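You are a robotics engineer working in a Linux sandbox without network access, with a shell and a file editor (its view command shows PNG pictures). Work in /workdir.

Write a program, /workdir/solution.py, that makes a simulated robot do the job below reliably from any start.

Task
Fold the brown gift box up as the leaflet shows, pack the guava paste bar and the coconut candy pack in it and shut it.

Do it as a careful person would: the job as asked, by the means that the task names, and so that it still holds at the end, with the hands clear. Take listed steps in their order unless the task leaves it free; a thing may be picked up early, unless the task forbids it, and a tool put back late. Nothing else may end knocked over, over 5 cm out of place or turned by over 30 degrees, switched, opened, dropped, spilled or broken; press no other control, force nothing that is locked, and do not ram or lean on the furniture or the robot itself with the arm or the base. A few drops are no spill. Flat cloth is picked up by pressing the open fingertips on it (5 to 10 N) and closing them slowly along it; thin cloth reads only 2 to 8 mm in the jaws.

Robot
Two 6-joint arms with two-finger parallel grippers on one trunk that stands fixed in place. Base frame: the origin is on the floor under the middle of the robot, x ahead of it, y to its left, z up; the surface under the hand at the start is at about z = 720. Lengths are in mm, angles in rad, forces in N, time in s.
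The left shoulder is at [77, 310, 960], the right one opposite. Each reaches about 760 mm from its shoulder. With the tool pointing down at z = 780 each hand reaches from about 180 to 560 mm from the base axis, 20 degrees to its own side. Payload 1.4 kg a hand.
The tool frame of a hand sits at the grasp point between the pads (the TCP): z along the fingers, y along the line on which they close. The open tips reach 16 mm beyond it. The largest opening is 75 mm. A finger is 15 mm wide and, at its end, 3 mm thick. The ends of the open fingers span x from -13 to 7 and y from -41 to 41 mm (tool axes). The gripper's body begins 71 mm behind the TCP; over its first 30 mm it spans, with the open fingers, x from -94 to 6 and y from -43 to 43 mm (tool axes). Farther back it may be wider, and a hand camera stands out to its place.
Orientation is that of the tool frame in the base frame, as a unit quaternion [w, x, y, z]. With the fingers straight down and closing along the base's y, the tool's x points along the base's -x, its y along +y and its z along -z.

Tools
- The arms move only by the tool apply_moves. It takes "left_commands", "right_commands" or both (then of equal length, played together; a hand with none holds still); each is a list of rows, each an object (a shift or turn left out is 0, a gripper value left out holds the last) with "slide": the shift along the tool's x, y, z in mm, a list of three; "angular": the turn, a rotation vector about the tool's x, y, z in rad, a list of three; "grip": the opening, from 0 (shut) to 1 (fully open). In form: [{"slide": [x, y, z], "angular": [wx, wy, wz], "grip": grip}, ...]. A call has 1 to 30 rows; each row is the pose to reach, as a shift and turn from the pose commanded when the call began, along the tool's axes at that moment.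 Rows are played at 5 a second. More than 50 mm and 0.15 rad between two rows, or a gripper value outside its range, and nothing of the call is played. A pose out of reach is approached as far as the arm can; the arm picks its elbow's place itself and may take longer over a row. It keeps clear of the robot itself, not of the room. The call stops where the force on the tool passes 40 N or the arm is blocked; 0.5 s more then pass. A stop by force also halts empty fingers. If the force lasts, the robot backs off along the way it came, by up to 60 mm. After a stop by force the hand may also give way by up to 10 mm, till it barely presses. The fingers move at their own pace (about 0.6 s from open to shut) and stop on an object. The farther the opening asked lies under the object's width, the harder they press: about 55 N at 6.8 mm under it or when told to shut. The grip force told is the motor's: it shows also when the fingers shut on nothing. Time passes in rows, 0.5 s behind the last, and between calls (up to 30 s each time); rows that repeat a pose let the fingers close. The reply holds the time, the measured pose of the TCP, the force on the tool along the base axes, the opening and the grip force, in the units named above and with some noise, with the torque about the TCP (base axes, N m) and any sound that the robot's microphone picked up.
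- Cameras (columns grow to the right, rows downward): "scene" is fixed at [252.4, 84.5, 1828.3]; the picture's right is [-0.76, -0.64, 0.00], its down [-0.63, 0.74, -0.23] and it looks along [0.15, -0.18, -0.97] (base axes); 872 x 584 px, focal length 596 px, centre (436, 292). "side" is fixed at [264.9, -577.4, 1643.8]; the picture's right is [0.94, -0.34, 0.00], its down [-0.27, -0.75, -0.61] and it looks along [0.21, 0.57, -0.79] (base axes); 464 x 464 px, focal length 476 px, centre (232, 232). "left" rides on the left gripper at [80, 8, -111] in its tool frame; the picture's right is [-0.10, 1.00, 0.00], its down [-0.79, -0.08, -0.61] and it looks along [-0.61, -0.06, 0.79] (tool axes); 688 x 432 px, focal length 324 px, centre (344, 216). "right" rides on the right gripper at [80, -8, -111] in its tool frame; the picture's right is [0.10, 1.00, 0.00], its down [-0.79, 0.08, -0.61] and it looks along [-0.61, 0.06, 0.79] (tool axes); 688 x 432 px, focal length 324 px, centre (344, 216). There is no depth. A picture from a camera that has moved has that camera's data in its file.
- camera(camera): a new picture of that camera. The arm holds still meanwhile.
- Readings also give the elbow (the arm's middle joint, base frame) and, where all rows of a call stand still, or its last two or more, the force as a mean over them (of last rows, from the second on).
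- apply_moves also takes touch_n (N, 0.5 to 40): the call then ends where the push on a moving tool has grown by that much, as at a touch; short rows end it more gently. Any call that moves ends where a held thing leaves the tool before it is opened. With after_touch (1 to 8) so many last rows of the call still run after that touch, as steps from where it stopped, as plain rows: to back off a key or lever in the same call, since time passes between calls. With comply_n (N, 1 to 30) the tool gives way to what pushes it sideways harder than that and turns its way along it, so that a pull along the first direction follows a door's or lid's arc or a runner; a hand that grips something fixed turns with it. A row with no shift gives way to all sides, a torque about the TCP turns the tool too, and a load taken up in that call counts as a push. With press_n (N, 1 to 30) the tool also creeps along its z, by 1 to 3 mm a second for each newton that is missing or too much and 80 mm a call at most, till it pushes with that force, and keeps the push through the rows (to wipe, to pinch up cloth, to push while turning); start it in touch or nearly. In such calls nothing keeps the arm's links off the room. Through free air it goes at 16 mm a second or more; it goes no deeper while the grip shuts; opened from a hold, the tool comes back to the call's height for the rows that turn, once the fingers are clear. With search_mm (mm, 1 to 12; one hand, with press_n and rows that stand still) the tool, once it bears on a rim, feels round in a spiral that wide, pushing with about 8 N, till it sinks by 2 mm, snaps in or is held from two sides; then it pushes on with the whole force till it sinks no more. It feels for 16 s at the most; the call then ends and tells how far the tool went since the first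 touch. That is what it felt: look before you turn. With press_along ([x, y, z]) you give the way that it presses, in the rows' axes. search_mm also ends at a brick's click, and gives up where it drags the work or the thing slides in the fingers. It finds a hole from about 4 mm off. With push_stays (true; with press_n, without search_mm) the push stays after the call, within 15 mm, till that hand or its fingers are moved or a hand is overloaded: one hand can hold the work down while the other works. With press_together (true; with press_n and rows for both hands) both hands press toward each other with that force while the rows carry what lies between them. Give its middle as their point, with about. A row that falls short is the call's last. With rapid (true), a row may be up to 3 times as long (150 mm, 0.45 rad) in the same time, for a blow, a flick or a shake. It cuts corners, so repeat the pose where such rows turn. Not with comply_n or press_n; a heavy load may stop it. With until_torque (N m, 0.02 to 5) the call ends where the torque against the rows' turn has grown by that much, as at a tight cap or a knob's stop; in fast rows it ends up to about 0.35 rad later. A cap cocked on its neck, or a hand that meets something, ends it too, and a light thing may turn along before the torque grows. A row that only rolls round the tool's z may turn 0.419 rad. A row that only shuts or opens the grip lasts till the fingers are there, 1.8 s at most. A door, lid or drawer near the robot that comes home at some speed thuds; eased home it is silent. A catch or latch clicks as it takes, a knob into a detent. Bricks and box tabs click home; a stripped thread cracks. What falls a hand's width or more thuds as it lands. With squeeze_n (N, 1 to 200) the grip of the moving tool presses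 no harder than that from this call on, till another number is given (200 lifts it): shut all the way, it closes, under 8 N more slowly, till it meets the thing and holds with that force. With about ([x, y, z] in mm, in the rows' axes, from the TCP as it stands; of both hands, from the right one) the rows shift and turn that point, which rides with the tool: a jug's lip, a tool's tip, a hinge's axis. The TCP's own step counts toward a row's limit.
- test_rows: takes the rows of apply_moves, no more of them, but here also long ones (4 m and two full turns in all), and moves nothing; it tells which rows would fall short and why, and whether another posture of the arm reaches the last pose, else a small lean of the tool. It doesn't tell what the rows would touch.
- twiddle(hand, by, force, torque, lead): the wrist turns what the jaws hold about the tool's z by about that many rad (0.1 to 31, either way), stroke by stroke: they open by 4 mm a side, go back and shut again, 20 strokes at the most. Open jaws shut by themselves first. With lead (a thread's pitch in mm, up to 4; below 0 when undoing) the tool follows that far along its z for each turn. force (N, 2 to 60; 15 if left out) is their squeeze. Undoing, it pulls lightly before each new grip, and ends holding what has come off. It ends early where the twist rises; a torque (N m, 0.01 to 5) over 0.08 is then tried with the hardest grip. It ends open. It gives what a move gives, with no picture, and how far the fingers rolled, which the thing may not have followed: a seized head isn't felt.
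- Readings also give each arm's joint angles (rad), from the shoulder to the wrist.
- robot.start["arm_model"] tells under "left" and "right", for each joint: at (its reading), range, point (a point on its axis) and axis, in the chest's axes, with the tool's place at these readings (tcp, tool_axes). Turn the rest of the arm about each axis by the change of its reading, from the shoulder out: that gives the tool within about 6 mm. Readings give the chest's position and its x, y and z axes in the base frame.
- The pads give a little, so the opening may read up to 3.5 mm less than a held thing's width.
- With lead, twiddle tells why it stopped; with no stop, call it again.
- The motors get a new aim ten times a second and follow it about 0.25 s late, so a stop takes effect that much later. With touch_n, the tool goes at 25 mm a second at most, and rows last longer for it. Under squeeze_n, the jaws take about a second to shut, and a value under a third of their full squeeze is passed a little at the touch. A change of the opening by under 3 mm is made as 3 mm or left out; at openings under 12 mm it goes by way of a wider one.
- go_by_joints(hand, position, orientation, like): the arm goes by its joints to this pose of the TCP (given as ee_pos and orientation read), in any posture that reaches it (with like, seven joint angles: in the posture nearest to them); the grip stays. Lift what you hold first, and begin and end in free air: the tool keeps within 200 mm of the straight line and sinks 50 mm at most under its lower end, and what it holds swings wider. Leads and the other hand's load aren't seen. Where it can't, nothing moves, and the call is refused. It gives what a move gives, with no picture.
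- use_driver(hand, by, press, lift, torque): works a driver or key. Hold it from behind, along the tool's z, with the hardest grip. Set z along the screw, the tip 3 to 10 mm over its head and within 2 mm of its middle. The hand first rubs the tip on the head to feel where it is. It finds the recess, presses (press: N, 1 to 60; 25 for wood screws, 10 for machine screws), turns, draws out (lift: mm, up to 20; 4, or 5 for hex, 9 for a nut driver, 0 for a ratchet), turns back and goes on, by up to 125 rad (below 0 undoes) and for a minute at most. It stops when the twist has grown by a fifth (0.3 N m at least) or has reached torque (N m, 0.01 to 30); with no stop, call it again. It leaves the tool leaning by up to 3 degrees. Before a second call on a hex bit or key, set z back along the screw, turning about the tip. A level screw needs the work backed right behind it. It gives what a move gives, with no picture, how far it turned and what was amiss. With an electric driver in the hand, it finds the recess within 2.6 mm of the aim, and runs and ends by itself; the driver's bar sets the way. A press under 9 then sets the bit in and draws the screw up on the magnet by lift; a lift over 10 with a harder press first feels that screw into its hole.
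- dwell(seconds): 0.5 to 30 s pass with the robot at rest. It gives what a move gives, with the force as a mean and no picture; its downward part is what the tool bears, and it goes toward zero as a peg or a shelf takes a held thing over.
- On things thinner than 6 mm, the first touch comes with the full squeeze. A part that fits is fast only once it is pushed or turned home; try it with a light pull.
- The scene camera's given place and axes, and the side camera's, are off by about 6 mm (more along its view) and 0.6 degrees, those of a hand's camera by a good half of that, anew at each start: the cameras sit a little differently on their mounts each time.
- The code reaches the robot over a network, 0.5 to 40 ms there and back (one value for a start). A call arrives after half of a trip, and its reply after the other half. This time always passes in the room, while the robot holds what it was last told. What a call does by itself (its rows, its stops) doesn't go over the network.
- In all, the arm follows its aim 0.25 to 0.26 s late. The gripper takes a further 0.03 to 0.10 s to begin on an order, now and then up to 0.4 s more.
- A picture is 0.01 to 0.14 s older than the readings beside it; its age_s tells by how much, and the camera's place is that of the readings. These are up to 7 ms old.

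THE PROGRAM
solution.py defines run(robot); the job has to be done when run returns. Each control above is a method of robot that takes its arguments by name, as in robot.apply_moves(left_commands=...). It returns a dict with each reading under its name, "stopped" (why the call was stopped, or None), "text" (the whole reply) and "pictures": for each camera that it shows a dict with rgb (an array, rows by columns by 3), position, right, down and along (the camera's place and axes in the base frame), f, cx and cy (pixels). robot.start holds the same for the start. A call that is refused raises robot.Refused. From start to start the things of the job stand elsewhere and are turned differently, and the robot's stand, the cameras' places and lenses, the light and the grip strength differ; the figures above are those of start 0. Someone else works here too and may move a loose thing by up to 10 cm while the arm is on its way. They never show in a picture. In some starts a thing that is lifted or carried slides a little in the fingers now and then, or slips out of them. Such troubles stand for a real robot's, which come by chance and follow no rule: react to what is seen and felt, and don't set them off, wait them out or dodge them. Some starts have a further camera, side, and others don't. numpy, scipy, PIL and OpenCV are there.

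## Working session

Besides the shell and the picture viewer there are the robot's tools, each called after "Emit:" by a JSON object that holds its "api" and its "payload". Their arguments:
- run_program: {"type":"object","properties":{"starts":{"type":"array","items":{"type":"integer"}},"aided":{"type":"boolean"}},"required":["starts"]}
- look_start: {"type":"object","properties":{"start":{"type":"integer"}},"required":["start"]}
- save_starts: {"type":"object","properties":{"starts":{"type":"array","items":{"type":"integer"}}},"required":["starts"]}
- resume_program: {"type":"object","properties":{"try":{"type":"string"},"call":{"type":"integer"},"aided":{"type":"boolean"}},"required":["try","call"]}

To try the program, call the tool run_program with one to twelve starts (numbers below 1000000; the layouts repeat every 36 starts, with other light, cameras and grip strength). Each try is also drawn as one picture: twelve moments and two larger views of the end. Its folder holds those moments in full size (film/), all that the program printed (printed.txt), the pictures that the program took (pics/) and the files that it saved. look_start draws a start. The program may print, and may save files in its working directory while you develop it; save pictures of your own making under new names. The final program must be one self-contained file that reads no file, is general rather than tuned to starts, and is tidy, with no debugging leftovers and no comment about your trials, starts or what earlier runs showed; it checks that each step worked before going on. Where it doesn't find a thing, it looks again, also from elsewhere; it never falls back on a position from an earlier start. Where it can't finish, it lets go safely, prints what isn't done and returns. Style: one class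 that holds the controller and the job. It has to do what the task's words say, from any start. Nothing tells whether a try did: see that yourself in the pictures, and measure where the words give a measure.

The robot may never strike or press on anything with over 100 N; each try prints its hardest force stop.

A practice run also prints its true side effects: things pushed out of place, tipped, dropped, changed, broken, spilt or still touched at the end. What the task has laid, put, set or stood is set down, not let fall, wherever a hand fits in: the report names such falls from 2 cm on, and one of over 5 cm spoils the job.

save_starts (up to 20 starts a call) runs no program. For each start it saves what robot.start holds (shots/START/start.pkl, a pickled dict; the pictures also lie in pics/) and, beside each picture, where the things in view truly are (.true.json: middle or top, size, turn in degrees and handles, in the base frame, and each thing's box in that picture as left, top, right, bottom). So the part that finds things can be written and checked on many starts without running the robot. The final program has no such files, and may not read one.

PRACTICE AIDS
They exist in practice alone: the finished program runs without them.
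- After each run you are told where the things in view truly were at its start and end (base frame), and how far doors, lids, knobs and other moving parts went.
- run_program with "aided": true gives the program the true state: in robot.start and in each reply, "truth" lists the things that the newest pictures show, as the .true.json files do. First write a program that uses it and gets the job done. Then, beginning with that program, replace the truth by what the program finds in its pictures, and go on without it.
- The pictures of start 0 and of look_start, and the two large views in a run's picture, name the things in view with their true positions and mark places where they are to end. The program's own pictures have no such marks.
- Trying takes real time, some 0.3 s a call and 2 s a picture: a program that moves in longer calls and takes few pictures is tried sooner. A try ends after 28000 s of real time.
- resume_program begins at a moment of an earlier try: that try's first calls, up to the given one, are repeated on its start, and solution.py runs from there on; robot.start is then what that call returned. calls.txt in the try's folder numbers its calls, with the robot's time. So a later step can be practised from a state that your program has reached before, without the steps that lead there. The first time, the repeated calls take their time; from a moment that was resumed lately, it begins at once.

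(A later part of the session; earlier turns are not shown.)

```bash
cd /workdir; cat src/d_sight.py
```

```text
    # ---- Calibration: the flat blank is the target that ties the cameras and both arms together.

    def find_fingertips(self, hand, views):
        """Corrects the hand camera's mount by where it sees the open fingers."""
        points, tangents = [], []
        for side in (1, -1):
            corners = FINGER_OUTLINE * (1, side, 1) + (0, side * self.opening(hand) / 2, 0)
            for a, b, count in zip(corners, corners[1:], (14, 6, 8, 8)):
                points += list(a + np.linspace(0.15, 0.85, count)[:, None] * (b - a))
                tangents += [unit(b - a)] * count
        view = {**views[0], 'pose': self.mount[hand]}
        gx, gy = (np.mean([v['slopes'][axis] for v in views], 0) for axis in (0, 1))

        def score(shifts):
            shifted = np.array(points) + np.atleast_2d(shifts)[:, None]
            pixels = project(view, shifted)
            along = unit(project(view, shifted + tangents) - pixels)
            slope = sample(gx, pixels) * along[..., 1:] - sample(gy, pixels) * along[..., :1]
            return np.sqrt(norm(slope) + 1e-3).mean(-1)

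        across = np.arange(-9, 9.1, 0.6)
        shifts = np.stack(np.meshgrid(across, across, np.arange(-9, 9.1, 1.5)), -1).reshape(-1, 3)
        shifts = shifts @ self.mount[hand][:3, :3].T
        rough = shifts[score(shifts).argmax()]
        simplex = rough + 0.6 * np.eye(4, 3)
        self.mount[hand][:3, 3] -= minimize(lambda shift: -score(shift)[0], rough, method='Nelder-Mead',
                                            options=dict(initial_simplex=simplex, xatol=0.02)).x

    def sighting(self, view):
        """The camera's pose relative to the flat blank, with its weight; None if too little is seen."""
        box, camera = self.box, view['camera']
        yaws = place_of(box['pose'])[2] + np.arange(-9, 10, 3)
        near = norm(MAP - box['pose'][:2, 3]) < 380
        guess = box['pose'] @ inv(self.search(view, 'box', box, yaws, near)[0]) @ view['pose']
        if camera in HANDS:
            trials = [self.fit([{**view, 'pose': pose}], 'box', box, {}, (30, 20, 12, 8, 5, 3, 3), slack=[(25, 6)])
                      for pose in (view['pose'], guess)]
            noise = np.repeat((1.0, 0.005), 3)
        else:
            trials = [self.fit([view], 'box', box, {}, (5, 3, 3), slack=[(10, 0.8)])]
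            noise = np.repeat((0.3, 0.0002), 3)
        pose, weight, count = max((trial[1][0] for trial in trials), key=lambda found: found[2])
        if count < max(50, 0.6 * self.edges({**view, 'pose': pose}, box)['free'].sum()):
            return None
        spread = np.linalg.inv(weight + 1e-6 * np.eye(6)) + np.diag(noise ** 2)
        joints = self.q[camera] - self.error[camera][:6] if camera in HANDS else None
        return dict(camera=camera, joints=joints, given=view['given'], seen=inv(box['pose']) @ pose,
                    weight=np.linalg.cholesky(np.linalg.inv(spread)).T)

    def adjust(self):
        """Fits the errors of the arms and the cameras to all sightings."""
        sigma = np.r_[ERROR_SPREAD, ERROR_SPREAD, 7, 7, 7, np.radians([0.6] * 3)]

        def misses(x):
            errors = x[:len(sigma)] * sigma
            self.error = dict(left=errors[:18], right=errors[18:36], scene=errors[36:])
            parts = [x[:len(sigma)]]
            for (place, sightings), shift in zip(self.sightings, x[len(sigma):].reshape(-1, 3)):
                blank = on_table(*place + shift)
                for sighting in sightings:
                    camera, seen = sighting['camera'], blank @ sighting['seen']
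                    pose = sighting['given']
                    if camera in HANDS:
                        pose = self.chain(camera, sighting['joints'] + self.error[camera][:6])[0]
                    pose = self.camera_pose(camera, pose)
                    miss = sighting['weight'] @ np.r_[at(pose, FOCUS) - at(seen, FOCUS),
                                                      turn_of(pose[:3, :3] @ seen[:3, :3].T)]
                    parts.append(miss / (1 + miss @ miss / 30) ** 0.25)
            return np.concatenate(parts)

        x = least_squares(misses, np.zeros(len(sigma) + 3 * len(self.sightings)), method='lm', ftol=1e-4).x
        misses(x)
        self.box['pose'] = on_table(*self.sightings[-1][0] + x[-3:])
        self.calibrated = {hand: self.error[hand].copy() for hand in HANDS}
        self.update_poses()

    def viewpoint(self, hand, azimuth, tilt, roll, height):
        """A pose with this lean from which the hand's camera sees the blank, or None."""
        s = SIGN[hand]
        rotation = lean(s * azimuth, tilt, s * roll)
        camera = frame(rotation, (0, 0, height), TIP) @ self.mount[hand]
        ahead = camera[:2, 3] + camera[:2, 2] * min(camera[2, 3] / max(-camera[2, 2], 0.01), 330)
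        ideal = at(self.box['pose'], (0, 30, 0))[:2] - ahead
        for share in np.arange(0, 0.9, 0.1):
            pose = frame(rotation, (*ideal + share * ((400, -s * 150) - ideal), TABLE + height), TIP)
            q, margin = self.posture(hand, pose)
            if margin > 0.08 and self.clearance(hand, q, OPEN) > 25:
                return pose
        return None

    def calibrate(self, leans):
        """Looks at the flat blank from several poses of each hand."""
        self.observe()
        place, sightings = place_of(self.box['pose']), []
        for hand in HANDS:
            views = []
            for entry in leans:
                pose = self.viewpoint(hand, *entry)
                if pose is not None:
                    self.travel(hand, pose, OPEN)
                    self.wait(0.5)
                    views.append(self.view(hand))
                    sightings.append(self.sighting(views[-1]))
            if views and not self.sightings:
                self.find_fingertips(hand, views)
            self.withdraw(hand, wide=True)
        before = self.box['pose']
        scene = self.observe()[0]
        moved = np.abs(place_of(inv(before) @ self.box['pose'])).max() > 2.5
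        sightings = [sighting for sighting in sightings + [self.sighting(scene)] if sighting]
        cameras = [sighting['camera'] for sighting in sightings]
        if moved or 'scene' not in cameras or min(map(cameras.count, HANDS)) < 3:
            raise Setback('the blank moved or was not seen well')
        self.sightings.append((place, sightings))
        self.adjust()

    # ---- Keeping track of the things.

    def observe(self, *hands, unsure=None):
        """Updates the box from new pictures, and each given arm's model for the place where it stands.

        unsure: for the creases that may have changed much, the lowest and highest angle to try.
        """
        for hand in hands:
            if hand != self.holder():
                self.error[hand] = self.calibrated[hand].copy()
        self.update_poses()
        views = [self.view(camera) for camera in ('scene', *hands)]
        self.fit_box(views, unsure or {})
        self.scene = views[0]
        if self.grasp:
            self.grasp['crease'] = inv(self.pose[self.holder()]) @ self.hinge('front', 0)
        return views

    def fit_box(self, views, unsure):
        box, scene = self.box, views[0]
        if not self.grasp:
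            yaws = place_of(box['pose'])[2] + np.arange(-40, 41, 5)
            poses = box['pose'], self.search(scene, 'box', box, yaws, norm(MAP - box['pose'][:2, 3]) < 420)[0]
            trials = [self.fit([scene], 'box', {**box, 'pose': pose}, {}, (6, 4, 3), (8, 5)) for pose in poses]
            box = max(trials, key=lambda trial: trial[1][0][2])[0]
        spread = {name: 4 for name, angle in box['angles'].items() if angle}
        slack = [(1e-3, 1e-3)] + [(2.5, 0.7)] * (len(views) - 1)
        box, cameras = self.fit(views, 'box', box, spread, (10, 6, 4, 3, 3), (4, 2), slack)
        self.box.update(box)
        for view, (pose, _, _) in zip(views[1:], cameras[1:]):
            if view['camera'] != self.holder():
                self.correct_arm(view['camera'], pose @ inv(view['pose']))

    def correct_arm(self, hand, change):
        base = self.arm[hand]['points'][0]
        pose = change @ twist(self.error[hand][6:12], base)
        self.error[hand][6:12] = np.r_[at(pose, base) - base, turn_of(pose[:3, :3])]
        self.update_poses()

    def look_again(self, *hands):
        """A last look before a hand touches the box; a box that has been moved calls for a new approach."""
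        before = self.box['pose']
        self.observe(*hands)
        if np.abs(place_of(inv(before) @ self.box['pose'])).max() > 10:
            raise Setback('the box has been moved')

    def spot_pack(self, name, view, near=None):
        """Looks for a pack in a picture; returns it and how well it matches."""
        foot, low, high = self.table['leaflet']
        x, y = MAP[..., 0], MAP[..., 1]
        allowed = (x > self.table['front']) & (x < foot + 150 * ((y < low - 30) | (y > high + 30)))
        if near is not None:
            allowed &= norm(MAP - near) < 200
        pack = dict(shape=SHAPES[name], pose=on_table(*(near if near is not None else (450, 0)), 0), angles={})
        pack['pose'], score = self.search(view, name, pack, range(0, 180, 10), allowed)
        ranges = (12, 8, 5, 3) if view['camera'] in HANDS else (4, 3, 3)
        return self.fit([view], name, pack, {}, ranges, (8, 6))[0], score

    def find_pack(self, name):
        """Searches with the fixed cameras, then with the hands' from several places."""
        best = self.spot_pack(name, self.scene)
        hands = HANDS[::1 if name == next(iter(PACKS)) else -1]
        looks = [(hand, y) for y in (330, 130, 500) for hand in hands if hand != self.holder()]
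        for camera, y in looks + [('side', 0)] * ('side' in self.robot.start['pictures']):
            if best[1] > 0.62:
                break
            if camera in HANDS:
                self.travel(camera, frame(lean(180, 12), (370, -SIGN[camera] * y, 930), TIP), OPEN)
            best = max(best, self.spot_pack(name, self.view(camera)), key=lambda found: found[1])
            if camera in HANDS:
                self.withdraw(camera, wide=True)
        if best[1] < 0.42:
            raise Setback(f'the {name} is not to be seen')
        self.things[name] = best[0]

    def explore(self):
        """Finds the blank, the table, the leaflet and the packs, and calibrates the arms roughly."""
        scene = self.prepare('scene', self.robot.start['pictures']['scene'])
        for again in (False, True):
            if again:
                self.withdraw(*HANDS, wide=True)
                scene = self.view('scene')
            self.box['pose'], score = self.search(scene, 'box', self.box, range(0, 360, 6))
            self.survey(scene)
        if score < 0.45:
            raise Setback('the blank is not to be seen')
        self.calibrate(ROUGH_LEANS)
        self.survey(self.scene)
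```

```bash
cd /workdir; cat src/e_blank.py src/h_job.py
```

```text
    # ---- Places on the box.

    def hinge(self, name, angle=None, box=None, **others):
        """The frame on a crease: x along it, y out along the panel, z off the panel's inner face."""
        box = box or self.box
        angles = {**box['angles'], **others, **({} if angle is None else {name: angle})}
        _, point, (x, y), _ = BOX['panels'][name]
        panel = self.frames({**box, 'angles': angles})[BOX['names'].index(name)]
        return panel @ frame(np.array([(y, x, 0), (-x, y, 0), (0, 0, 1)], float), (*point, 0))

    def on_box(self, rotation, point, anchor=TIP):
        return self.box['pose'] @ frame(rotation, point, anchor)

    def angle(self, name):
        return self.box['angles'][name]

    def expect(self, **angles):
        self.box['angles'] = {**self.box['angles'], **angles}

    def flat_place(self):
        """Where the blank lies for its first folds: with the lid toward the leading hand."""
        s = SIGN[self.lead]
        return np.array([min(max(386, self.table['front'] + 60), self.table['leaflet'][0] - 236), 8 * s, 270 - 90 * s])

    def work_place(self):
        """Where the box stands for all else: with the front wall toward the robot."""
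        return np.array([min(max(425, self.table['front'] + 75), self.table['leaflet'][0] - 175), 0, 270])

    def offset_from(self, place):
        change = place - place_of(self.box['pose'])
        return np.r_[change[:2], wrap(change[2])]

    def lies_at(self, place, distance, angle):
        change = self.offset_from(place)
        return norm(change[:2]) < distance and abs(change[2]) < angle

    # ---- The flat blank.

    def stroke_path(self):
        """Poses that take the blank toward its place, clear of the trunk, the leaflet and the table's edge."""
        start, change = place_of(self.box['pose']), self.offset_from(self.flat_place())
        shares = np.linspace(0, 1, 9)
        places = start + shares[:, None] * change * min(1, 55 / (abs(change[2]) + 1e-6))
        spans = np.array([BOX['points'] @ rz(yaw)[0] for yaw in places[:, 2]])
        low = np.maximum(self.table['front'] + 55, 150 - spans.min(1))
        high = self.table['leaflet'][0] - 12 - spans.max(1)
        excess = np.minimum(np.maximum(places[:, 0], low), high) - places[:, 0]
        places[:, 0] += excess - excess[0] * (1 - shares)
        return [on_table(*place) for place in places]

    def stroke_holds(self, path):
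        """For each hand, a spot on the blank to press on and a lean that suit the whole stroke."""
        options = {hand: [] for hand in HANDS}
        for spot in STROKE_SPOTS:
            track = np.array([at(pose, (*spot, 3)) for pose in path[::4]])
            if track[:, 0].min() < self.table['front'] + 22 or self.distance(self.box, track[:1] - (0, 0, 2)) > 3:
                continue
            for hand, s in SIGN.items():
                for azimuth, tilt, roll in ((80, 22, 90), (80, 22, 0), (40, 35, 0)):
                    rotation = lean(s * azimuth, tilt, s * roll)
                    margin = self.reachable(hand, [frame(rotation, point, TIP) for point in track[::2]], 0)
                    if margin > 10:
                        options[hand].append((spot, rotation, track, min(margin, 40)))

        def merit(pair):
            left, right = pair
            return min(left[3], right[3]) + min((left[2] - right[2])[:, 1].min(), 220)

        for pair in sorted(itertools.product(*options.values()), key=merit, reverse=True)[:12]:
            gaps = []
            for k in range(3):
                a, b = (self.balls(hand, self.posture(hand, frame(rotation, track[k], TIP))[0], 0)
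                        for hand, (_, rotation, track, _) in zip(HANDS, pair))
                gaps.append(ball_gap(a, b))
            if min(gaps) > 30:
                return {hand: option[:2] for hand, option in zip(HANDS, pair)}
        raise Setback('the blank is out of reach')

    def stroke(self):
        """Slides and turns the blank under one fingertip of each hand."""
        path = self.stroke_path()
        holds = self.stroke_holds(path)

        def keys(*stages):
            result = {hand: [] for hand in HANDS}
            for hand, (spot, rotation) in holds.items():
                track = np.array([at(pose, (*spot, 3)) for pose in path])
                heading = unit(np.gradient(track, axis=0))
                for k, height, weight, drag, rows in stages:
                    pose = frame(rotation, track[k] + (0, 0, height), TIP)
                    result[hand].append((self.pushing(hand, pose, drag * heading[k] - (0, 0, weight)), 0, rows))
            return result

        for hand, ((pose, *_),) in keys((0, 45, 0, 0, 1)).items():
            self.travel(hand, pose, 0)
        self.look_again()
        self.move_hands(keys((0, 12, 0, 0, 1), (0, 0, 0, 0, 3), (0, 0, 10, 0, 3)))
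        self.move_hands(keys(*[(k, 0, 10, 4.5, 1) for k in range(9)], (8, 0, 10, 4.5, 2)), step=15)
        self.move_hands(keys((8, 0, 0, 0, 3), (8, 70, 0, 0, 1)))
        self.box['pose'] = path[-1]
        self.withdraw(*HANDS)
        self.observe()

    def pinch_up(self, name):
        """Pinches a flat panel between its edge and its crease, and tips it up."""
        hand, s = self.lead, SIGN[self.lead]
        along, flip, top, span = {'front': (-40 * s, s, 50, 62.5), 'tuck': (0, -s, 42, 58.0)}[name]
        wide = min(OPEN, span + 14)
        inset = wide - span - 6

        def key(height, tilt, width, inset, weight=0, share=0.0, rows=1, squeeze=0):
            rotation = rx(tilt) @ ry(-3 * flip) @ axes((0, 0, -1), (0, flip, 0))
            pose = self.hinge(name, 0) @ frame(rotation, (along, -inset, height), finger(-flip, width))
            return self.bearing(hand, pose, weight, finger(flip, (2 * share - 1) * width)), width - squeeze, rows

        self.travel(hand, key(70, -2.5, wide, inset)[0], wide)
        self.move(hand, key(22, -2.5, wide, inset, rows=5))
        self.look_again(hand)
        self.move(hand, key(10, -2.5, wide, inset), key(1, -2.5, wide, inset, rows=4),
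                  key(1, -2.5, wide, inset, 16, 0.25, rows=5), step=5)
        widths = list(np.arange(wide - 3, span - 5.6, -3))
        self.move(hand, *[key(1, -2.5, width, min(inset, width - span + 2.5), 16, 0.25)
                          for width in widths + widths[-1:]])
        self.move(hand, *[key(1 + 3 * cos_sin(tilt)[1], tilt, span - 4.5, -3, 21, rows=2, squeeze=1)
                          for tilt in np.linspace(0, top, top // 6 + 1)])
        self.wait(3)
        self.move(hand, (self.aim[hand], OPEN, 3))
        self.move(hand, key(2, top, OPEN, 3), key(6, top - 6, OPEN, 9), key(8, 8, OPEN, 9), key(80, 8, OPEN, 5))
        self.expect(**{name: 0.45 * top})
        self.withdraw(hand)
        self.observe(*HANDS, unsure={name: (0, 45)})

    def raise_back(self):
        """One hand pins the floor; the other ploughs under the lid and bends the back wall far over."""
        hand, helper, s = self.lead, OTHER[self.lead], SIGN[self.lead]

        def pin(height, weight=0, rows=1):
            pose = self.on_box(lean(90, 48, -90 * s), (0, -10 - 1.11 * height, 3 + height))
            return self.bearing(helper, pose, weight), 0, rows

        def key(point, tilt=63, force=(0, 0), rows=1):
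            crease = self.hinge('back', 0)
            pose = crease @ frame(rx(-tilt) @ axes((0, 0, -1), (0, -s, 0)), (0, *point), TIP)
            return self.pushing(hand, pose, crease[:3, :3] @ (0, *force)), 0, rows

        def arc(angle, force=0, rows=1):
            return key(54 * cos_sin(angle) + 3 * cos_sin(angle - 90), 63 - 0.3 * max(angle - 70, 0),
                       -force * cos_sin(angle - 78), rows)

        self.travel(helper, pin(50)[0], 0)
        self.travel(hand, key((260, 60), 55)[0], 0)
        self.look_again(*HANDS)
        self.move(helper, pin(12), pin(0, rows=3), pin(0, 26, rows=6))
        self.move(hand, key((250, 20)), key((235, 5)), key((195, 5)))
        self.move(hand, *map(key, ((150, 30), (120, 80), (92, 112), (54, 78), (30, 46))), step=12)
        self.move(hand, *map(arc, (70, 80, 90, 100, 110, 120, 130)), step=8)
        self.move(hand, *[arc(angle, force, 3) for angle, force in
                          ((135, 5), (137, 8), (139, 11), (141, 14), (143, 16), (146, 18), (148, 20))])
        self.wait(4)
        self.move(hand, arc(145, rows=5), *map(arc, (135, 125, 110, 95, 80, 70)), key((80, 45)),
                  key((150, 60), 55), step=12)
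        self.move(helper, pin(0, rows=5), pin(80))
        self.expect(back=82, lid=-1)
        self.withdraw(*HANDS)
        self.observe(*HANDS, unsure={'back': (0, 100), 'lid': (-20, 20)})

    # ---- Holding the box by its front wall.

    def holder(self):
        return self.grasp and self.grasp['hand']

    def wall_pose(self, angle, pitch=None, height=0, grasp=None):
        """The holding hand's pose for an angle of the front wall."""
        grasp = grasp or self.grasp
        rotation = self.hinge('front', pitch or angle, grasp['box'])[:3, :3] @ grasp['rotation']
        return frame(rotation, at(self.hinge('front', angle, grasp['box']), grasp['point']) + (0, 0, height), TIP)

    def wall_key(self, angle, weight=0, height=0, rows=1, width=0):
        hand = self.holder()
        pose = self.bearing(hand, self.wall_pose(angle, height=height), weight)
        return self.chain(hand, self.ik(hand, pose)[0] + self.grasp['give'])[0], width, rows

    def work_wall(self, *keys, step=8):
        """Moves the holding hand; the box follows it."""
        hand = self.holder()
        self.move(hand, *keys, step=step)
        if not 0.8 < self.opening(hand) < 5:
            raise Setback('the front wall is not in the fingers')
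        crease = self.pose[hand] @ self.grasp['crease']
        yaw = place_of(crease)[2] + 180
        self.box['pose'] = on_table(*crease[:2, 3] + 51.5 * cos_sin(yaw + 90), yaw)

    def grip_wall(self, hand):
        """Grips the front wall's rim and stands the wall upright."""
        s, angle = SIGN[hand], self.angle('front')
        sideways = abs(self.offset_from(self.work_place())[2]) > 55
        along, flip, beta = (-20 * s, -s, 5 * s) if sideways else (-52 * s, s, 29 * s)
        pitch = angle if sideways else max(angle, min(angle + 20, 60))
        width = 24 + 0.8 * (pitch - angle)
        grasp = dict(hand=hand, box=self.box, give=0, point=(along, 46 if angle > 80 else 42, 0),
                     rotation=rz(beta) @ axes((0, -1, 0), (0, 0, -flip)))
        self.travel(hand, backed(self.wall_pose(angle, pitch, grasp=grasp), 55), width)
        self.look_again(hand)
        angle = self.angle('front')
        pose = self.wall_pose(angle, pitch, grasp=grasp)
        self.track(hand, (backed(pose, 25), width), (pose, width), step=12)
        self.grasp = dict(grasp, box=dict(self.box))
        self.grasp['crease'] = inv(self.wall_pose(angle)) @ self.hinge('front', 0)
        self.move(hand, (self.wall_pose((angle + pitch) / 2, pitch), width / 2, 2), (self.wall_pose(pitch), 0, 6),
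                  squeeze_n=200)
        self.work_wall(*[self.wall_key(a, 6) for a in np.linspace(pitch, 90, 2 + int(abs(90 - pitch) / 10))], step=20)
        self.expect(front=89)

    def carry_box(self, place):
        """Drags the box by its front wall."""
        hand, box = self.holder(), self.grasp['box']
        start = place_of(box['pose'])
        change = np.r_[place[:2] - start[:2], wrap(place[2] - start[2])]
        keys = []
        for share in np.linspace(0, 1, 7)[1:]:
            box['pose'] = on_table(*start + share * change)
            keys.append(self.wall_key(85, 2))
        self.work_wall(*keys, self.wall_key(85, height=1.5, rows=3), step=10)
        for _ in range(2):
            self.grasp['give'] += self.ik(hand, self.wall_pose(85, height=1.5))[0] - self.q[hand]
            self.work_wall(self.wall_key(85, height=1.5, rows=4))

    def release_box(self):
        hand = self.holder()
        if hand:
            locked = any(map(self.locked, HANDS))
            angle, width = (89, 26) if locked else (55, 36)
            self.move(hand, self.wall_key(89 if locked else 85, 2, rows=3))
            self.grasp['give'] *= locked
            self.move(hand, self.wall_key(angle, 1), self.wall_key(angle, rows=4, width=width),
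                      (backed(self.wall_pose(angle), 60), width), step=15)
            self.grasp = None
            self.expect(front=89 if locked else 46)
            self.withdraw(hand)
            self.observe(hand, unsure={} if locked else {'front': (20, 90)})

    def hold_box(self, hand):
        """Has this hand hold the box down at the work place."""
        if self.holder() == hand:
            return
        self.release_box()
        goal = self.work_place()
        if abs(self.offset_from(goal)[2]) > 55:
            self.grip_wall(hand)
            self.carry_box(np.r_[min(goal[0] + 15, self.flat_place()[0] + 60), 0, 270 + 32 * SIGN[hand]])
            self.release_box()
        self.grip_wall(hand)
        if not self.lies_at(goal, 14, 4):
            self.carry_box(goal)
        self.work_wall(self.wall_key(90, 20, rows=5))
        self.observe(OTHER[hand])

    # ---- The job.

    def back_off(self):
        """After a setback: lets go of all but the box's wall, and takes the free hands away."""
        for name in PACKS:
            hand = self.things.get(name, {}).get('held')
            if hand:
                del self.things[name]
        if self.grasp and not 0.8 < self.opening(self.holder()) < 5:
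            self.grasp = None
        hands = [hand for hand in HANDS if hand != self.holder()]
        for hand in hands:
            if self.clearance(hand, self.q[hand], self.opening(hand)) < 25:
                width = min(self.opening(hand) + 12, OPEN) if self.opening(hand) > 0.8 else 0
                self.move(hand, (self.pose[hand], width, 4), (backed(self.pose[hand], 70), width), squeeze_n=200)
        self.withdraw(*hands)
        self.observe()

    def until(self, aim, done, step, *arguments, tries=3, tidy=True):
        """Repeats a step till its aim is seen to be reached."""
        for _ in range(tries):
            if done():
                return
            try:
                if tidy:
                    self.make_room()
                step(*arguments)
            except Setback as setback:
                print(f'Trying again to {aim}: {setback}.')
                self.back_off()
        if not done():
            raise RuntimeError(f'could not {aim}')

    def fold(self, name, least, step, *arguments):
        self.until(f'fold the {name} panel', lambda: self.angle(name) > least, step, *arguments)

    def place_blank(self, distance=30, angle=10):
        self.until('turn the blank', lambda: self.lies_at(self.flat_place(), distance, angle), self.stroke, tries=9)

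    def on_flat(self, step, *arguments):
        self.place_blank()
        step(*arguments)

    def work(self):
        self.until('find the blank', lambda: self.sightings, self.explore, tidy=False)
        self.lead = self.lead or ('right' if self.box['pose'][0, 0] < 0 else 'left')
        lead, second = self.lead, OTHER[self.lead]
        self.place_blank(14, 5)
        self.until('calibrate the arms', lambda: len(self.sightings) > 1, self.calibrate, FINE_LEANS)
        self.fold('front', 16, self.on_flat, self.pinch_up, 'front')
        self.fold('tuck', 11, self.on_flat, self.pinch_up, 'tuck')
        self.fold('back', 68, self.on_flat, self.raise_back)
        for hand in (lead, second):
            for ear in (f'{hand} back ear', f'{hand} front ear'):
                self.fold(ear, 74, self.fold_ear, hand, ear)
            self.until(f'lock the {hand} side wall', lambda: hand in self.latched, self.build_side, hand)
        self.fold('tuck', 45, self.fold_tuck, second)
        for name in PACKS:
            self.until(f'pack the {name}', lambda: name in self.packed, self.pack, name, tries=4)
        for hand in ('right', 'left'):
            self.fold(f'{hand} wing', 84, self.fold_wing, hand)
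        self.until('shut the lid', lambda: self.angle('lid') > 85, self.shut_lid, 'right')

    def run(self):
        try:
            self.work()
            print('The box is folded, packed and shut.')
        except (RuntimeError, Setback) as trouble:
            print(f'Not done: {trouble}.')
            self.let_go()

    def let_go(self):
        try:
            self.release_box()
            self.back_off()
        except Setback as setback:
            print(f'The hands could not be taken clear: {setback}.')


def run(robot):
    GiftBoxJob(robot).run()
```

```bash
cd /workdir; cat src/f_sides.py src/g_packs.py
```

```text
    # ---- The side walls. Each hand works on its own side while the other holds the box.

    def fold_ear(self, hand, name):
        """Sweeps an ear far inward with the shut fingertips, so that it springs back to square."""
        s = SIGN[hand]

        def key(angle, gap=0):
            crease = self.hinge(name, angle)
            point = at(crease, (0, 34, -1.5 - gap))
            point += crease[:3, 0] * (TABLE + 22 - point[2]) / crease[2, 0]
            rotation = self.box['pose'][:3, :3] @ (
                lean(90 + 90 * s, 40) if 'front' in name
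                else lean(90 + s * np.interp(angle, (30, 140), (90, 52)), 53, 90 * s))
            normal = crease[:3, 2]
            return frame(rotation, point - normal * (np.abs(normal @ rotation[:, :2]) @ (5.5, 2.6)), TIP), 0

        self.hold_box(OTHER[hand])
        start = min(self.angle(name), 75)
        self.travel(hand, backed(key(start, 14)[0], 60), 0)
        self.look_again(hand)
        self.move(hand, key(start, 14))
        self.move(hand, *map(key, np.arange(135, start, -15)[::-1]), step=7)
        self.track(hand, key(152), key(152), gain=0.7, step=7)
        self.wait(5)
        self.move(hand, *map(key, range(135, 70, -15)), key(70, 10), (backed(key(70, 10)[0], 60), 0), step=12)
        self.expect(**{name: 87})
        self.withdraw(hand)
        self.observe(hand, unsure={name: (0, 110), **({} if self.locked(OTHER[hand]) else {'back': (55, 95)})})

    def straighten_back(self, hand):
        """Pushes the back wall upright, so that its ear comes to lie within the side wall's reach."""
        s = SIGN[hand]

        def key(angle, gap=0):
            rotation = self.box['pose'][:3, :3] @ lean(90 + 90 * s, 63, 90 * s)
            return frame(rotation, at(self.hinge('back', angle), (76 * s, 32, -7.5 - gap)), TIP), 0

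        start = key(min(self.angle('back') - 12, 60), 12)
        self.travel(hand, backed(start[0], 90), 0)
        self.move(hand, start)
        self.move(hand, *map(key, (65, 80, 92, 92)), step=6)
        self.move(hand, key(80), key(68), key(65, 5), (backed(key(65, 5)[0], 90), 0), step=8)
        self.expect(back=78)

    def side_key(self, hand, point, tilt, width=0, beta=24, along=15, rows=1):
        """The upper fingertip at a point (out, up) from the side wall's crease."""
        s = SIGN[hand]
        rotation = rx(-tilt) @ ry(s * beta) @ axes((0, 0, -1), (0, -s, 0))
        return self.hinge(f'{hand} outer', 0) @ frame(rotation, (s * along, *point), finger(s, width)), width, rows

    @staticmethod
    def inner_point(outer, bend):
        """The middle of the inner wall, for an angle of the outer wall and the bend between the two."""
        return 63 * cos_sin(outer) + 7 * cos_sin(outer + bend / 2) + 35 * cos_sin(outer + bend)

    def raise_side(self, hand):
        """Gets a fingertip under the side wall while the box is tipped up, and stands the wall upright."""
        first = not self.locked(OTHER[hand])

        def under(angle, width=0):
            return self.side_key(hand, self.inner_point(angle, 10) + 2 * cos_sin(angle - 80), 63, width)

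        beside, above = self.side_key(hand, (160, 25), 60), self.side_key(hand, (160, 90), 55)
        self.travel(hand, self.side_key(hand, (150, 60), 55, along=25)[0], 0)
        self.look_again(hand)
        self.work_wall(self.wall_key(88, height=1.5, rows=4), self.wall_key(90, height=32 if first else 22))
        self.move(hand, *[self.side_key(hand, point, 63, 0, 10, 25)
                          for point in ((150, 15), (145, 7), (100, 7), (100, 20))], step=12)
        wall = 78 if first else 89
        self.work_wall(self.wall_key(wall, height=1.5), self.wall_key(wall, 20, rows=5))
        if first:
            self.move(hand, *map(under, (15, 20, 25, 30, 35, 40, 45, 50, 40, 30, 20, 12)), beside, above, step=10)
            self.expect(**{f'{hand} outer': 17})
            self.work_wall(self.wall_key(90, 20, rows=4))
            self.straighten_back(hand)
            self.travel(hand, above[0], 0)
            self.look_again(hand)
            self.move(hand, beside, under(10), step=15)
        self.move(hand, *[under(angle, np.interp(angle, (30, 75), (0, 60))) for angle in range(15, 90, 5)],
                  self.side_key(hand, self.inner_point(88, 10) + (2, 0), 63, 60), step=8)

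    def roll_side(self, hand):
        """The lower finger backs the outer wall while the upper one rolls the inner wall over and in."""

        def rolled(bend):
            upper = self.inner_point(90, bend) + 1.5 * cos_sin(bend) + (0, np.interp(bend, (60, 120), (0, 3)))
            lower = (np.interp(bend, (10, 60, 120, 160), (24, 8, 3, 1.5)), np.interp(bend, (10, 90, 180), (48, 42, 31)))
            out, up = lower - upper
            return self.side_key(hand, upper, np.degrees(np.arctan2(-up, out)), np.hypot(out, up),
                                 np.interp(bend, (60, 145), (24, 32)), np.interp(bend, (60, 145), (15, 8)), 2)

        self.track(hand, *map(rolled, range(25, 150, 15)), gain=0.5)

    def squeeze_side(self, hand, afresh):
        """With a finger on either side, presses the inner wall to the outer one till its tab clicks."""

        def key(height, width, rows=3):
            return self.side_key(hand, (2.5 - width, height), 0, width, 32, 2, rows)

        if afresh:
            self.travel(hand, key(100, 40)[0], 40)
            self.look_again(hand)
            self.move(hand, key(24, 40))
        self.track(hand, key(24, 30, 4), key(12, 30, 4), gain=0.5)
        self.move(hand, key(12, 26), key(13, 23), key(15, 20), key(17, 17), key(18, 14), step=8)
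        clicks, pose = self.clicks, key(16, 9)[0]
        for force in (7, 11):
            if self.clicks == clicks:
                self.move(hand, (pose, 0, 6), (self.bearing(hand, pose, 4), 0, 4), squeeze_n=force)
            if self.clicks == clicks:
                self.move(hand, (self.bearing(hand, pose, 4), 13, 5))
        self.move(hand, (self.pose[hand], 30, 4), squeeze_n=200)
        self.move(hand, (raised(self.aim[hand], 75), 30))

    def seat_side(self, hand):
        """Presses on top of the rolled wall, so that its tab sits deep in the floor's slot."""
        s = SIGN[hand]

        def key(height, weight=0, rows=1):
            return self.bearing(hand, self.on_box(lean(90, 32, -90 * s), (82 * s, -8, height)), weight), 0, rows

        self.travel(hand, key(115)[0], 0)
        self.look_again(hand)
        self.move(hand, key(76))
        self.track(hand, key(72), key(69), gain=0.8)
        self.move(hand, key(64, 4, 4), key(64, 8, 4), key(64, 12, 4))
        self.move(hand, key(66), key(120), step=15)

    def locked(self, side):
        return self.angle(f'{side} outer') > 83 and self.angle(f'{side} strip') + self.angle(f'{side} inner') > 168

    def build_side(self, hand):
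        outer, strip, inner = (f'{hand} {name}' for name in ('outer', 'strip', 'inner'))
        clicks, standing = self.clicks, self.locked(hand)
        self.hold_box(OTHER[hand])
        if not standing:
            self.raise_side(hand)
            self.roll_side(hand)
        self.squeeze_side(hand, standing)
        self.expect(**{outer: 90, strip: 85, inner: 95, f'{hand} front ear': 90, f'{hand} back ear': 90}, back=89)
        self.withdraw(hand)
        self.observe(hand, unsure={outer: (0, 95), 'back': (70, 95)})
        if self.locked(hand):
            self.release_box()
            self.seat_side(hand)
            self.withdraw(hand)
            if self.clicks > clicks:
                self.latched.append(hand)

    # ---- The lid.

    def fold_tuck(self, hand):
        """Grips the tuck flap by its faces, and bends the lid back and the flap far over."""
        s = SIGN[hand]

        def key(lid, tuck, width, rows=1, out=0):
            rotation = rz(-58 * s) @ axes((0, -1, 0), (0, 0, s))
            return backed(self.hinge('tuck', tuck, lid=lid) @ frame(rotation, (42 * s, 30, 0), TIP), out), width, rows

        self.hold_box(OTHER[hand])
        self.travel(hand, key(self.angle('lid'), self.angle('tuck'), 40, out=60)[0], 40)
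        self.look_again(hand)
        start = np.array([self.angle('lid'), self.angle('tuck')])
        self.track(hand, key(*start, 40, out=20), key(*start, 40))
        self.move(hand, key(*start, 15, 2), key(*start, 0, 4), squeeze_n=20)
        gripped = self.opening(hand) > 0.8
        if gripped:
            self.move(hand, *[key(*start + share * ((-62, 118) - start), 0, 2)
                              for share in (0.15, 0.3, 0.45, 0.6, 0.8, 1, 1)], step=10)
            self.wait(2)
            self.move(hand, key(-45, 90, 0), key(-32, 68, 0, 3), step=12)
            self.expect(lid=-25, tuck=60)
        self.move(hand, (self.aim[hand], 40, 4), (backed(self.aim[hand], 70), 40), step=12, squeeze_n=200)
        self.withdraw(hand)
        self.observe(hand, unsure={'lid': (-50, 15), 'tuck': (0, 90)})

    def fold_wing(self, hand):
        """One finger backs the lid while the other sweeps the wing far over."""
        s, name = SIGN[hand], f'{hand} wing'

        def key(out, ahead, width, along=55, force=(0, 0), rows=1):
            lid = self.hinge('lid')
            rotation = self.box['pose'][:3, :3] @ rx(self.angle('lid')) @ lean(90 + 78 * s, 72)
            tip = finger(np.sign(rotation[:, 1] @ lid[:3, 2]), width)
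            pose = frame(rotation, at(lid, (s * out, along, ahead)), tip)
            return self.pushing(hand, pose, lid[:3, :3] @ (s * force[0], 0, force[1]), tip), width, rows

        def swept(angle, effort=1, rows=1):
            radius, lead, gap, along, force = (np.interp(angle, (0, 15, 60, 90, 120, 160), values) for values in (
                (44, 44, 44, 41, 35, 31), (0, 8, 8, 0, 1, 1.5), (16, 16, 16, 12, 6, 2.5), (55, 55, 55, 52, 43, 42),
                (1, 1.5, 2, 2, 2, 2)))
            cos, sin = cos_sin(angle)
            ahead = radius * sin + lead
            return key(76.5 + radius * cos, ahead, ahead + gap, along, effort * force * np.array([-sin, max(cos, 0)]), rows)

        self.hold_box(OTHER[hand])
        self.travel(hand, key(165, -14, 6, 75)[0], 6)
        self.look_again(hand)
        self.track(hand, key(140, -14, 6), key(121, -14, 6), gain=0.7)
        self.track(hand, *map(swept, (0, 15, 30, 45, 60, 75, 90, 105, 120, 140)), swept(152, rows=2),
                   swept(158, rows=3), gain=0.3)
        self.wait(3)
        self.move(hand, *[swept(angle, 0) for angle in (140, 120, 105, 90)], key(100, 41, 53), key(150, 41, 53, 75),
                  step=10)
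        self.expect(**{name: 92})
        self.withdraw(hand)
        self.observe(hand, unsure={name: (0, 115), 'lid': (-45, 0)})

    def shut_lid(self, hand):
        """Leads the lid down by the tuck flap, pinches the flap in behind the front wall and presses the lid."""
        s, helper = SIGN[hand], OTHER[hand]

        def pin(height, weight=0, rows=1):
            pose = self.on_box(lean(90 - 85 * s, 56), (-85 * s, -18, height), (5, 0, 15))
            return self.bearing(helper, pose, weight), 30, rows

        def pitched(pitch):
            return self.box['pose'][:3, :3] @ rx(pitch) @ lean(90 + 90 * s, np.interp(pitch, (10, 40), (32, 18)))

        def on_tuck(lid, tuck, radius, width, pitch, height=0, force=(0, 0), rows=1):
            point = at(self.hinge('tuck', tuck, lid=lid), (10 * s, radius, -1.5)) + (0, 0, height)
            pose = frame(pitched(pitch), point, finger(s, width))
            return self.pushing(hand, pose, self.hinge('lid', lid)[:3, :3] @ (0, -force[0], force[1])), width, rows

        def pinched(lid, tuck, radius, gap=0):
            pose = inv(self.hinge('lid', lid)) @ on_tuck(lid, tuck, radius, 0, lid - 18)[0]
            width = min((at(pose, TIP)[2] + 3) / abs(pose[2, 1]) + gap, 72)
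            return on_tuck(lid, tuck, radius, width, lid - 18, force=(2, 1), rows=2)

        def on_lid(lid, force=1.5, height=0, width=70, pitch=10):
            crease, tip = self.hinge('lid', lid), finger(-s, width)
            pose = frame(pitched(pitch), at(crease, (10 * s, 70, -3.5)) + (0, 0, height), tip)
            return self.pushing(hand, pose, force * crease[:3, 2], tip), width, 2

        self.release_box()
        self.travel(helper, pin(110)[0], 30)
        self.look_again(helper)
        self.track(helper, pin(80), pin(70), gain=0.8)
        self.move(helper, pin(65, rows=2), pin(64, 14, 4))
        self.travel(hand, on_tuck(self.angle('lid'), self.angle('tuck'), 36, 72, 18, 40)[0], 72)
        self.look_again(hand)
        start = np.array([self.angle('lid'), self.angle('tuck') + 5, 18])
        self.track(hand, on_tuck(start[0], start[1] - 5, 36, 72, 18, 8),
                   *[on_tuck(lid, tuck, 36, 72, pitch) for lid, tuck, pitch in np.linspace(start, (10, 80, 8), 4)[1:]],
                   on_tuck(20, 84, 38, 72, 8), on_tuck(30, 90, 38, 60, 12), pinched(38, 100, 38, 6),
                   pinched(44, 120, 38), pinched(52, 124, 37), pinched(58, 122, 36), pinched(64, 118, 34), gain=0.5)
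        self.track(hand, on_lid(66, width=42, pitch=38), on_lid(68, width=55, pitch=24), on_lid(70), on_lid(80), gain=0.3)
        self.move(hand, on_lid(90), on_lid(90, 6), on_lid(90, 6), step=8)
        self.wait(3)
        self.move(hand, on_lid(90), on_lid(90, 0, 30), on_lid(90, 0, 90), step=10)
        self.move(helper, pin(66, rows=3), pin(110))
        self.expect(lid=90, tuck=89)
        self.withdraw(*HANDS)
        self.observe(*HANDS, unsure={'lid': (-30, 92)})

    # ---- The packs.

    def room(self, points):
        """How far points on the table lie from the ways that the blank and the hands have still to go."""
        room = np.full(len(points), np.inf)
        flat, work = self.flat_place(), self.work_place()
        lanes = [] if all(map(self.locked, HANDS)) else [(work[0] + SIDE_LANE[0], 0, *SIDE_LANE[1:])]
        places = [place_of(self.box['pose'])]
        if self.angle('back') < 50:
            places.append(places[0] + self.offset_from(flat))
            lanes.append((flat[0] + PLOUGH_LANE[0], -SIGN[self.lead] * PLOUGH_LANE[2] / 2, PLOUGH_LANE[1], PLOUGH_LANE[2] / 2))
        places.append(places[-1] + np.r_[work[:2] - places[-1][:2], wrap(work[2] - places[-1][2])])
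        for k, (a, b) in enumerate(zip(places, places[1:]), 2):
            angles = {**self.box['angles'], **({'back': 90} if k == len(places) else {})}
            for place in np.linspace(a, b, 2 + int(abs(a[2] - b[2]) / 8)):
                blank = dict(shape=BOX, pose=on_table(*place), angles=angles)
                room = np.minimum(room, self.distance(blank, np.c_[points, np.full(len(points), TABLE + 2)]) - 12)
        for x, y, depth, length in lanes:
            room = np.minimum(room, (np.abs(points - (x, y)) - (depth, length)).max(1))
        return room

    @staticmethod
    def footprint(name, pose):
        return at(pose, SHAPES[name]['points'][::4])[:, :2]

    def choose_grip(self, name, plain=False):
        """A hand, its pose on the pack, and that pose as seen from the pack; plain: fit for packing."""
        x, y, yaw = place_of(self.things[name]['pose'])
        level = self.things[name]['pose'][2, 3] - TABLE
        for hand in HANDS[::1 if y > 0 else -1][:1 if plain else 2]:
            for skew, side, tilt, shift in PACK_GRIPS[:1] if plain else PACK_GRIPS:
                point, options = (-shift, 0, 5 + 30 * abs(cos_sin(side)[1])), []
                for azimuth in (yaw, yaw + 180):
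                    pose = raised(on_table(x, y, azimuth), level) @ frame(rz(skew) @ rx(side) @ lean(0, tilt), point, TIP)
                    options.append((min(self.reachable(hand, [pose, raised(pose, 50)]), 60) + cos_sin(azimuth)[0], pose))
                margin, pose = max(options, key=lambda option: option[0])
                if margin > 9:
                    return hand, pose, frame(lean(0, tilt), point, TIP)
        return None

    def pick(self, name, plain=False):
        """Takes a pack up gently; returns the hand and its pose as seen from the pack."""
        for again in (False, True):
            choice = self.choose_grip(name, plain)
            if not choice or again and choice[0] != hand:
                raise Setback(f'the {name} is out of reach')
            hand, pose, grip = choice
            if hand == self.holder():
                self.release_box()
            self.travel(hand, raised(pose, 45), OPEN)
            if not again:
                pack, score = self.spot_pack(name, self.view(hand), self.things[name]['pose'][:2, 3])
                if score < 0.4:
                    del self.things[name]
                    raise Setback(f'the {name} is gone')
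                self.things[name] = pack
        self.move(hand, (raised(pose, 28), OPEN))
        self.track(hand, (raised(pose, 8), OPEN), (pose, OPEN, 2), gain=0.7)
        self.move(hand, (self.aim[hand], 0, 7), squeeze_n=12)
        self.things[name]['held'] = hand
        self.carry_pack(name, raised(pose, 16))
        return hand, grip

    def carry_pack(self, name, *poses, exact=False):
        hand = self.things[name]['held']
        for way in [[pose] for pose in poses] if exact else [poses]:
            self.track(hand, *[(pose, 0) for pose in way], gain=0.7) if exact else self.move(hand, *[(pose, 0) for pose in way])
            if abs(self.opening(hand) - PACKS[name][1] + 1) > 6:
                raise Setback(f'the {name} is not in the fingers')

    def put(self, name, grip, goal, rise):
        """Lowers the held pack onto its place, lets go and draws the hand up."""
        hand = self.things[name]['held']
        self.carry_pack(name, *[raised(goal @ grip, height) for height in (10, 2, 0)], exact=True)
        width = self.opening(hand) + 9
        self.move(hand, (self.aim[hand], width, 4))
        self.things[name] = dict(shape=SHAPES[name], pose=goal, angles={})
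        self.move(hand, (raised(self.aim[hand], rise), width), squeeze_n=200)

    def parking_spots(self, name, hand):
        """Poses beside the work for a pack, the best first."""
        base, foot = self.arm[hand]['points'][0][:2], self.table['leaflet'][0]
        spots = [on_table(x, -SIGN[hand] * y, azimuth) for x in range(290, 580, 20) for y in range(320, 530, 15)
                 for azimuth in (0, -SIGN[hand] * 45, SIGN[hand] * 45) if 300 < norm((x, -SIGN[hand] * y) - base) < 500]
        prints = np.array([self.footprint(name, spot) for spot in spots])
        points = prints.reshape(-1, 2)
        margins = [self.room(points), points[:, 0] - self.table['front'], foot - points[:, 0],
                   self.table['left'] - points[:, 1], points[:, 1] - self.table['right']]
        for other in PACKS:
            if other != name and other in self.things:
                margins.append(norm(points - self.things[other]['pose'][:2, 3]) - 90)
        margins = np.min(margins, 0).reshape(len(spots), -1).min(1)
        here = self.things[name]['pose'][:2, 3]
        merits = np.minimum(margins, 30) - [norm(spot[:2, 3] - here) / 40 for spot in spots]
        return [spots[k] for k in np.argsort(-merits)]

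    def park(self, name):
        """Moves a pack out of the way, to where a hand takes it up easily."""
        if name not in self.things:
            self.find_pack(name)
        hand, grip = self.pick(name)
        goal = next((spot for spot in self.parking_spots(name, hand) if self.reachable(
            hand, [spot @ grip, spot @ frame(lean(0, 12), (0, 0, 55), TIP)]) > 12), self.things[name]['pose'])
        self.carry_pack(name, raised(goal @ grip, 16))
        self.put(name, grip, goal, 60)
        self.withdraw(hand, wide=True)
        self.observe()

    def misplaced(self, name):
        pack = self.things.get(name)
        return not pack or self.room(self.footprint(name, pack['pose'])).min() < 0 or not self.choose_grip(name, True)

    def make_room(self):
        """Keeps track of the loose packs, and parks those that are in the way or hard to take."""
        loose = [name for name in PACKS if name not in self.packed]
        for name in loose:
            pack, score = self.spot_pack(name, self.scene)
            if score > 0.62:
                self.things[name] = pack
            self.until(f'find the {name}', lambda: name in self.things, self.find_pack, name, tidy=False)
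        for name in loose:
            self.until(f'move the {name} aside', lambda: not self.misplaced(name), self.park, name, tidy=False, tries=4)

    def pack(self, name):
        """Lays a pack into the box, along it and on top of what is there."""
        level = 3 + sum(PACKS[other][2] for other in self.packed)
        self.release_box()
        hand, grip = self.pick(name, plain=True)
        s = SIGN[hand]

        def goal(out=0, height=0):
            return self.box['pose'] @ frame(rz(90 + 90 * s), (s * out, 4, level + height))

        self.carry_pack(name, goal(215, 16 - level) @ grip, goal(175, 82 - level) @ grip)
        self.look_again(hand)
        self.carry_pack(name, goal(0, 82 - level) @ grip)
        self.carry_pack(name, *[goal(0, height) @ grip for height in (74 - level, 50 - level)], exact=True)
        self.put(name, grip, goal(), 85 - level)
        del self.things[name]
        self.withdraw(hand)
        self.observe(hand)
        self.packed.append(name)
```

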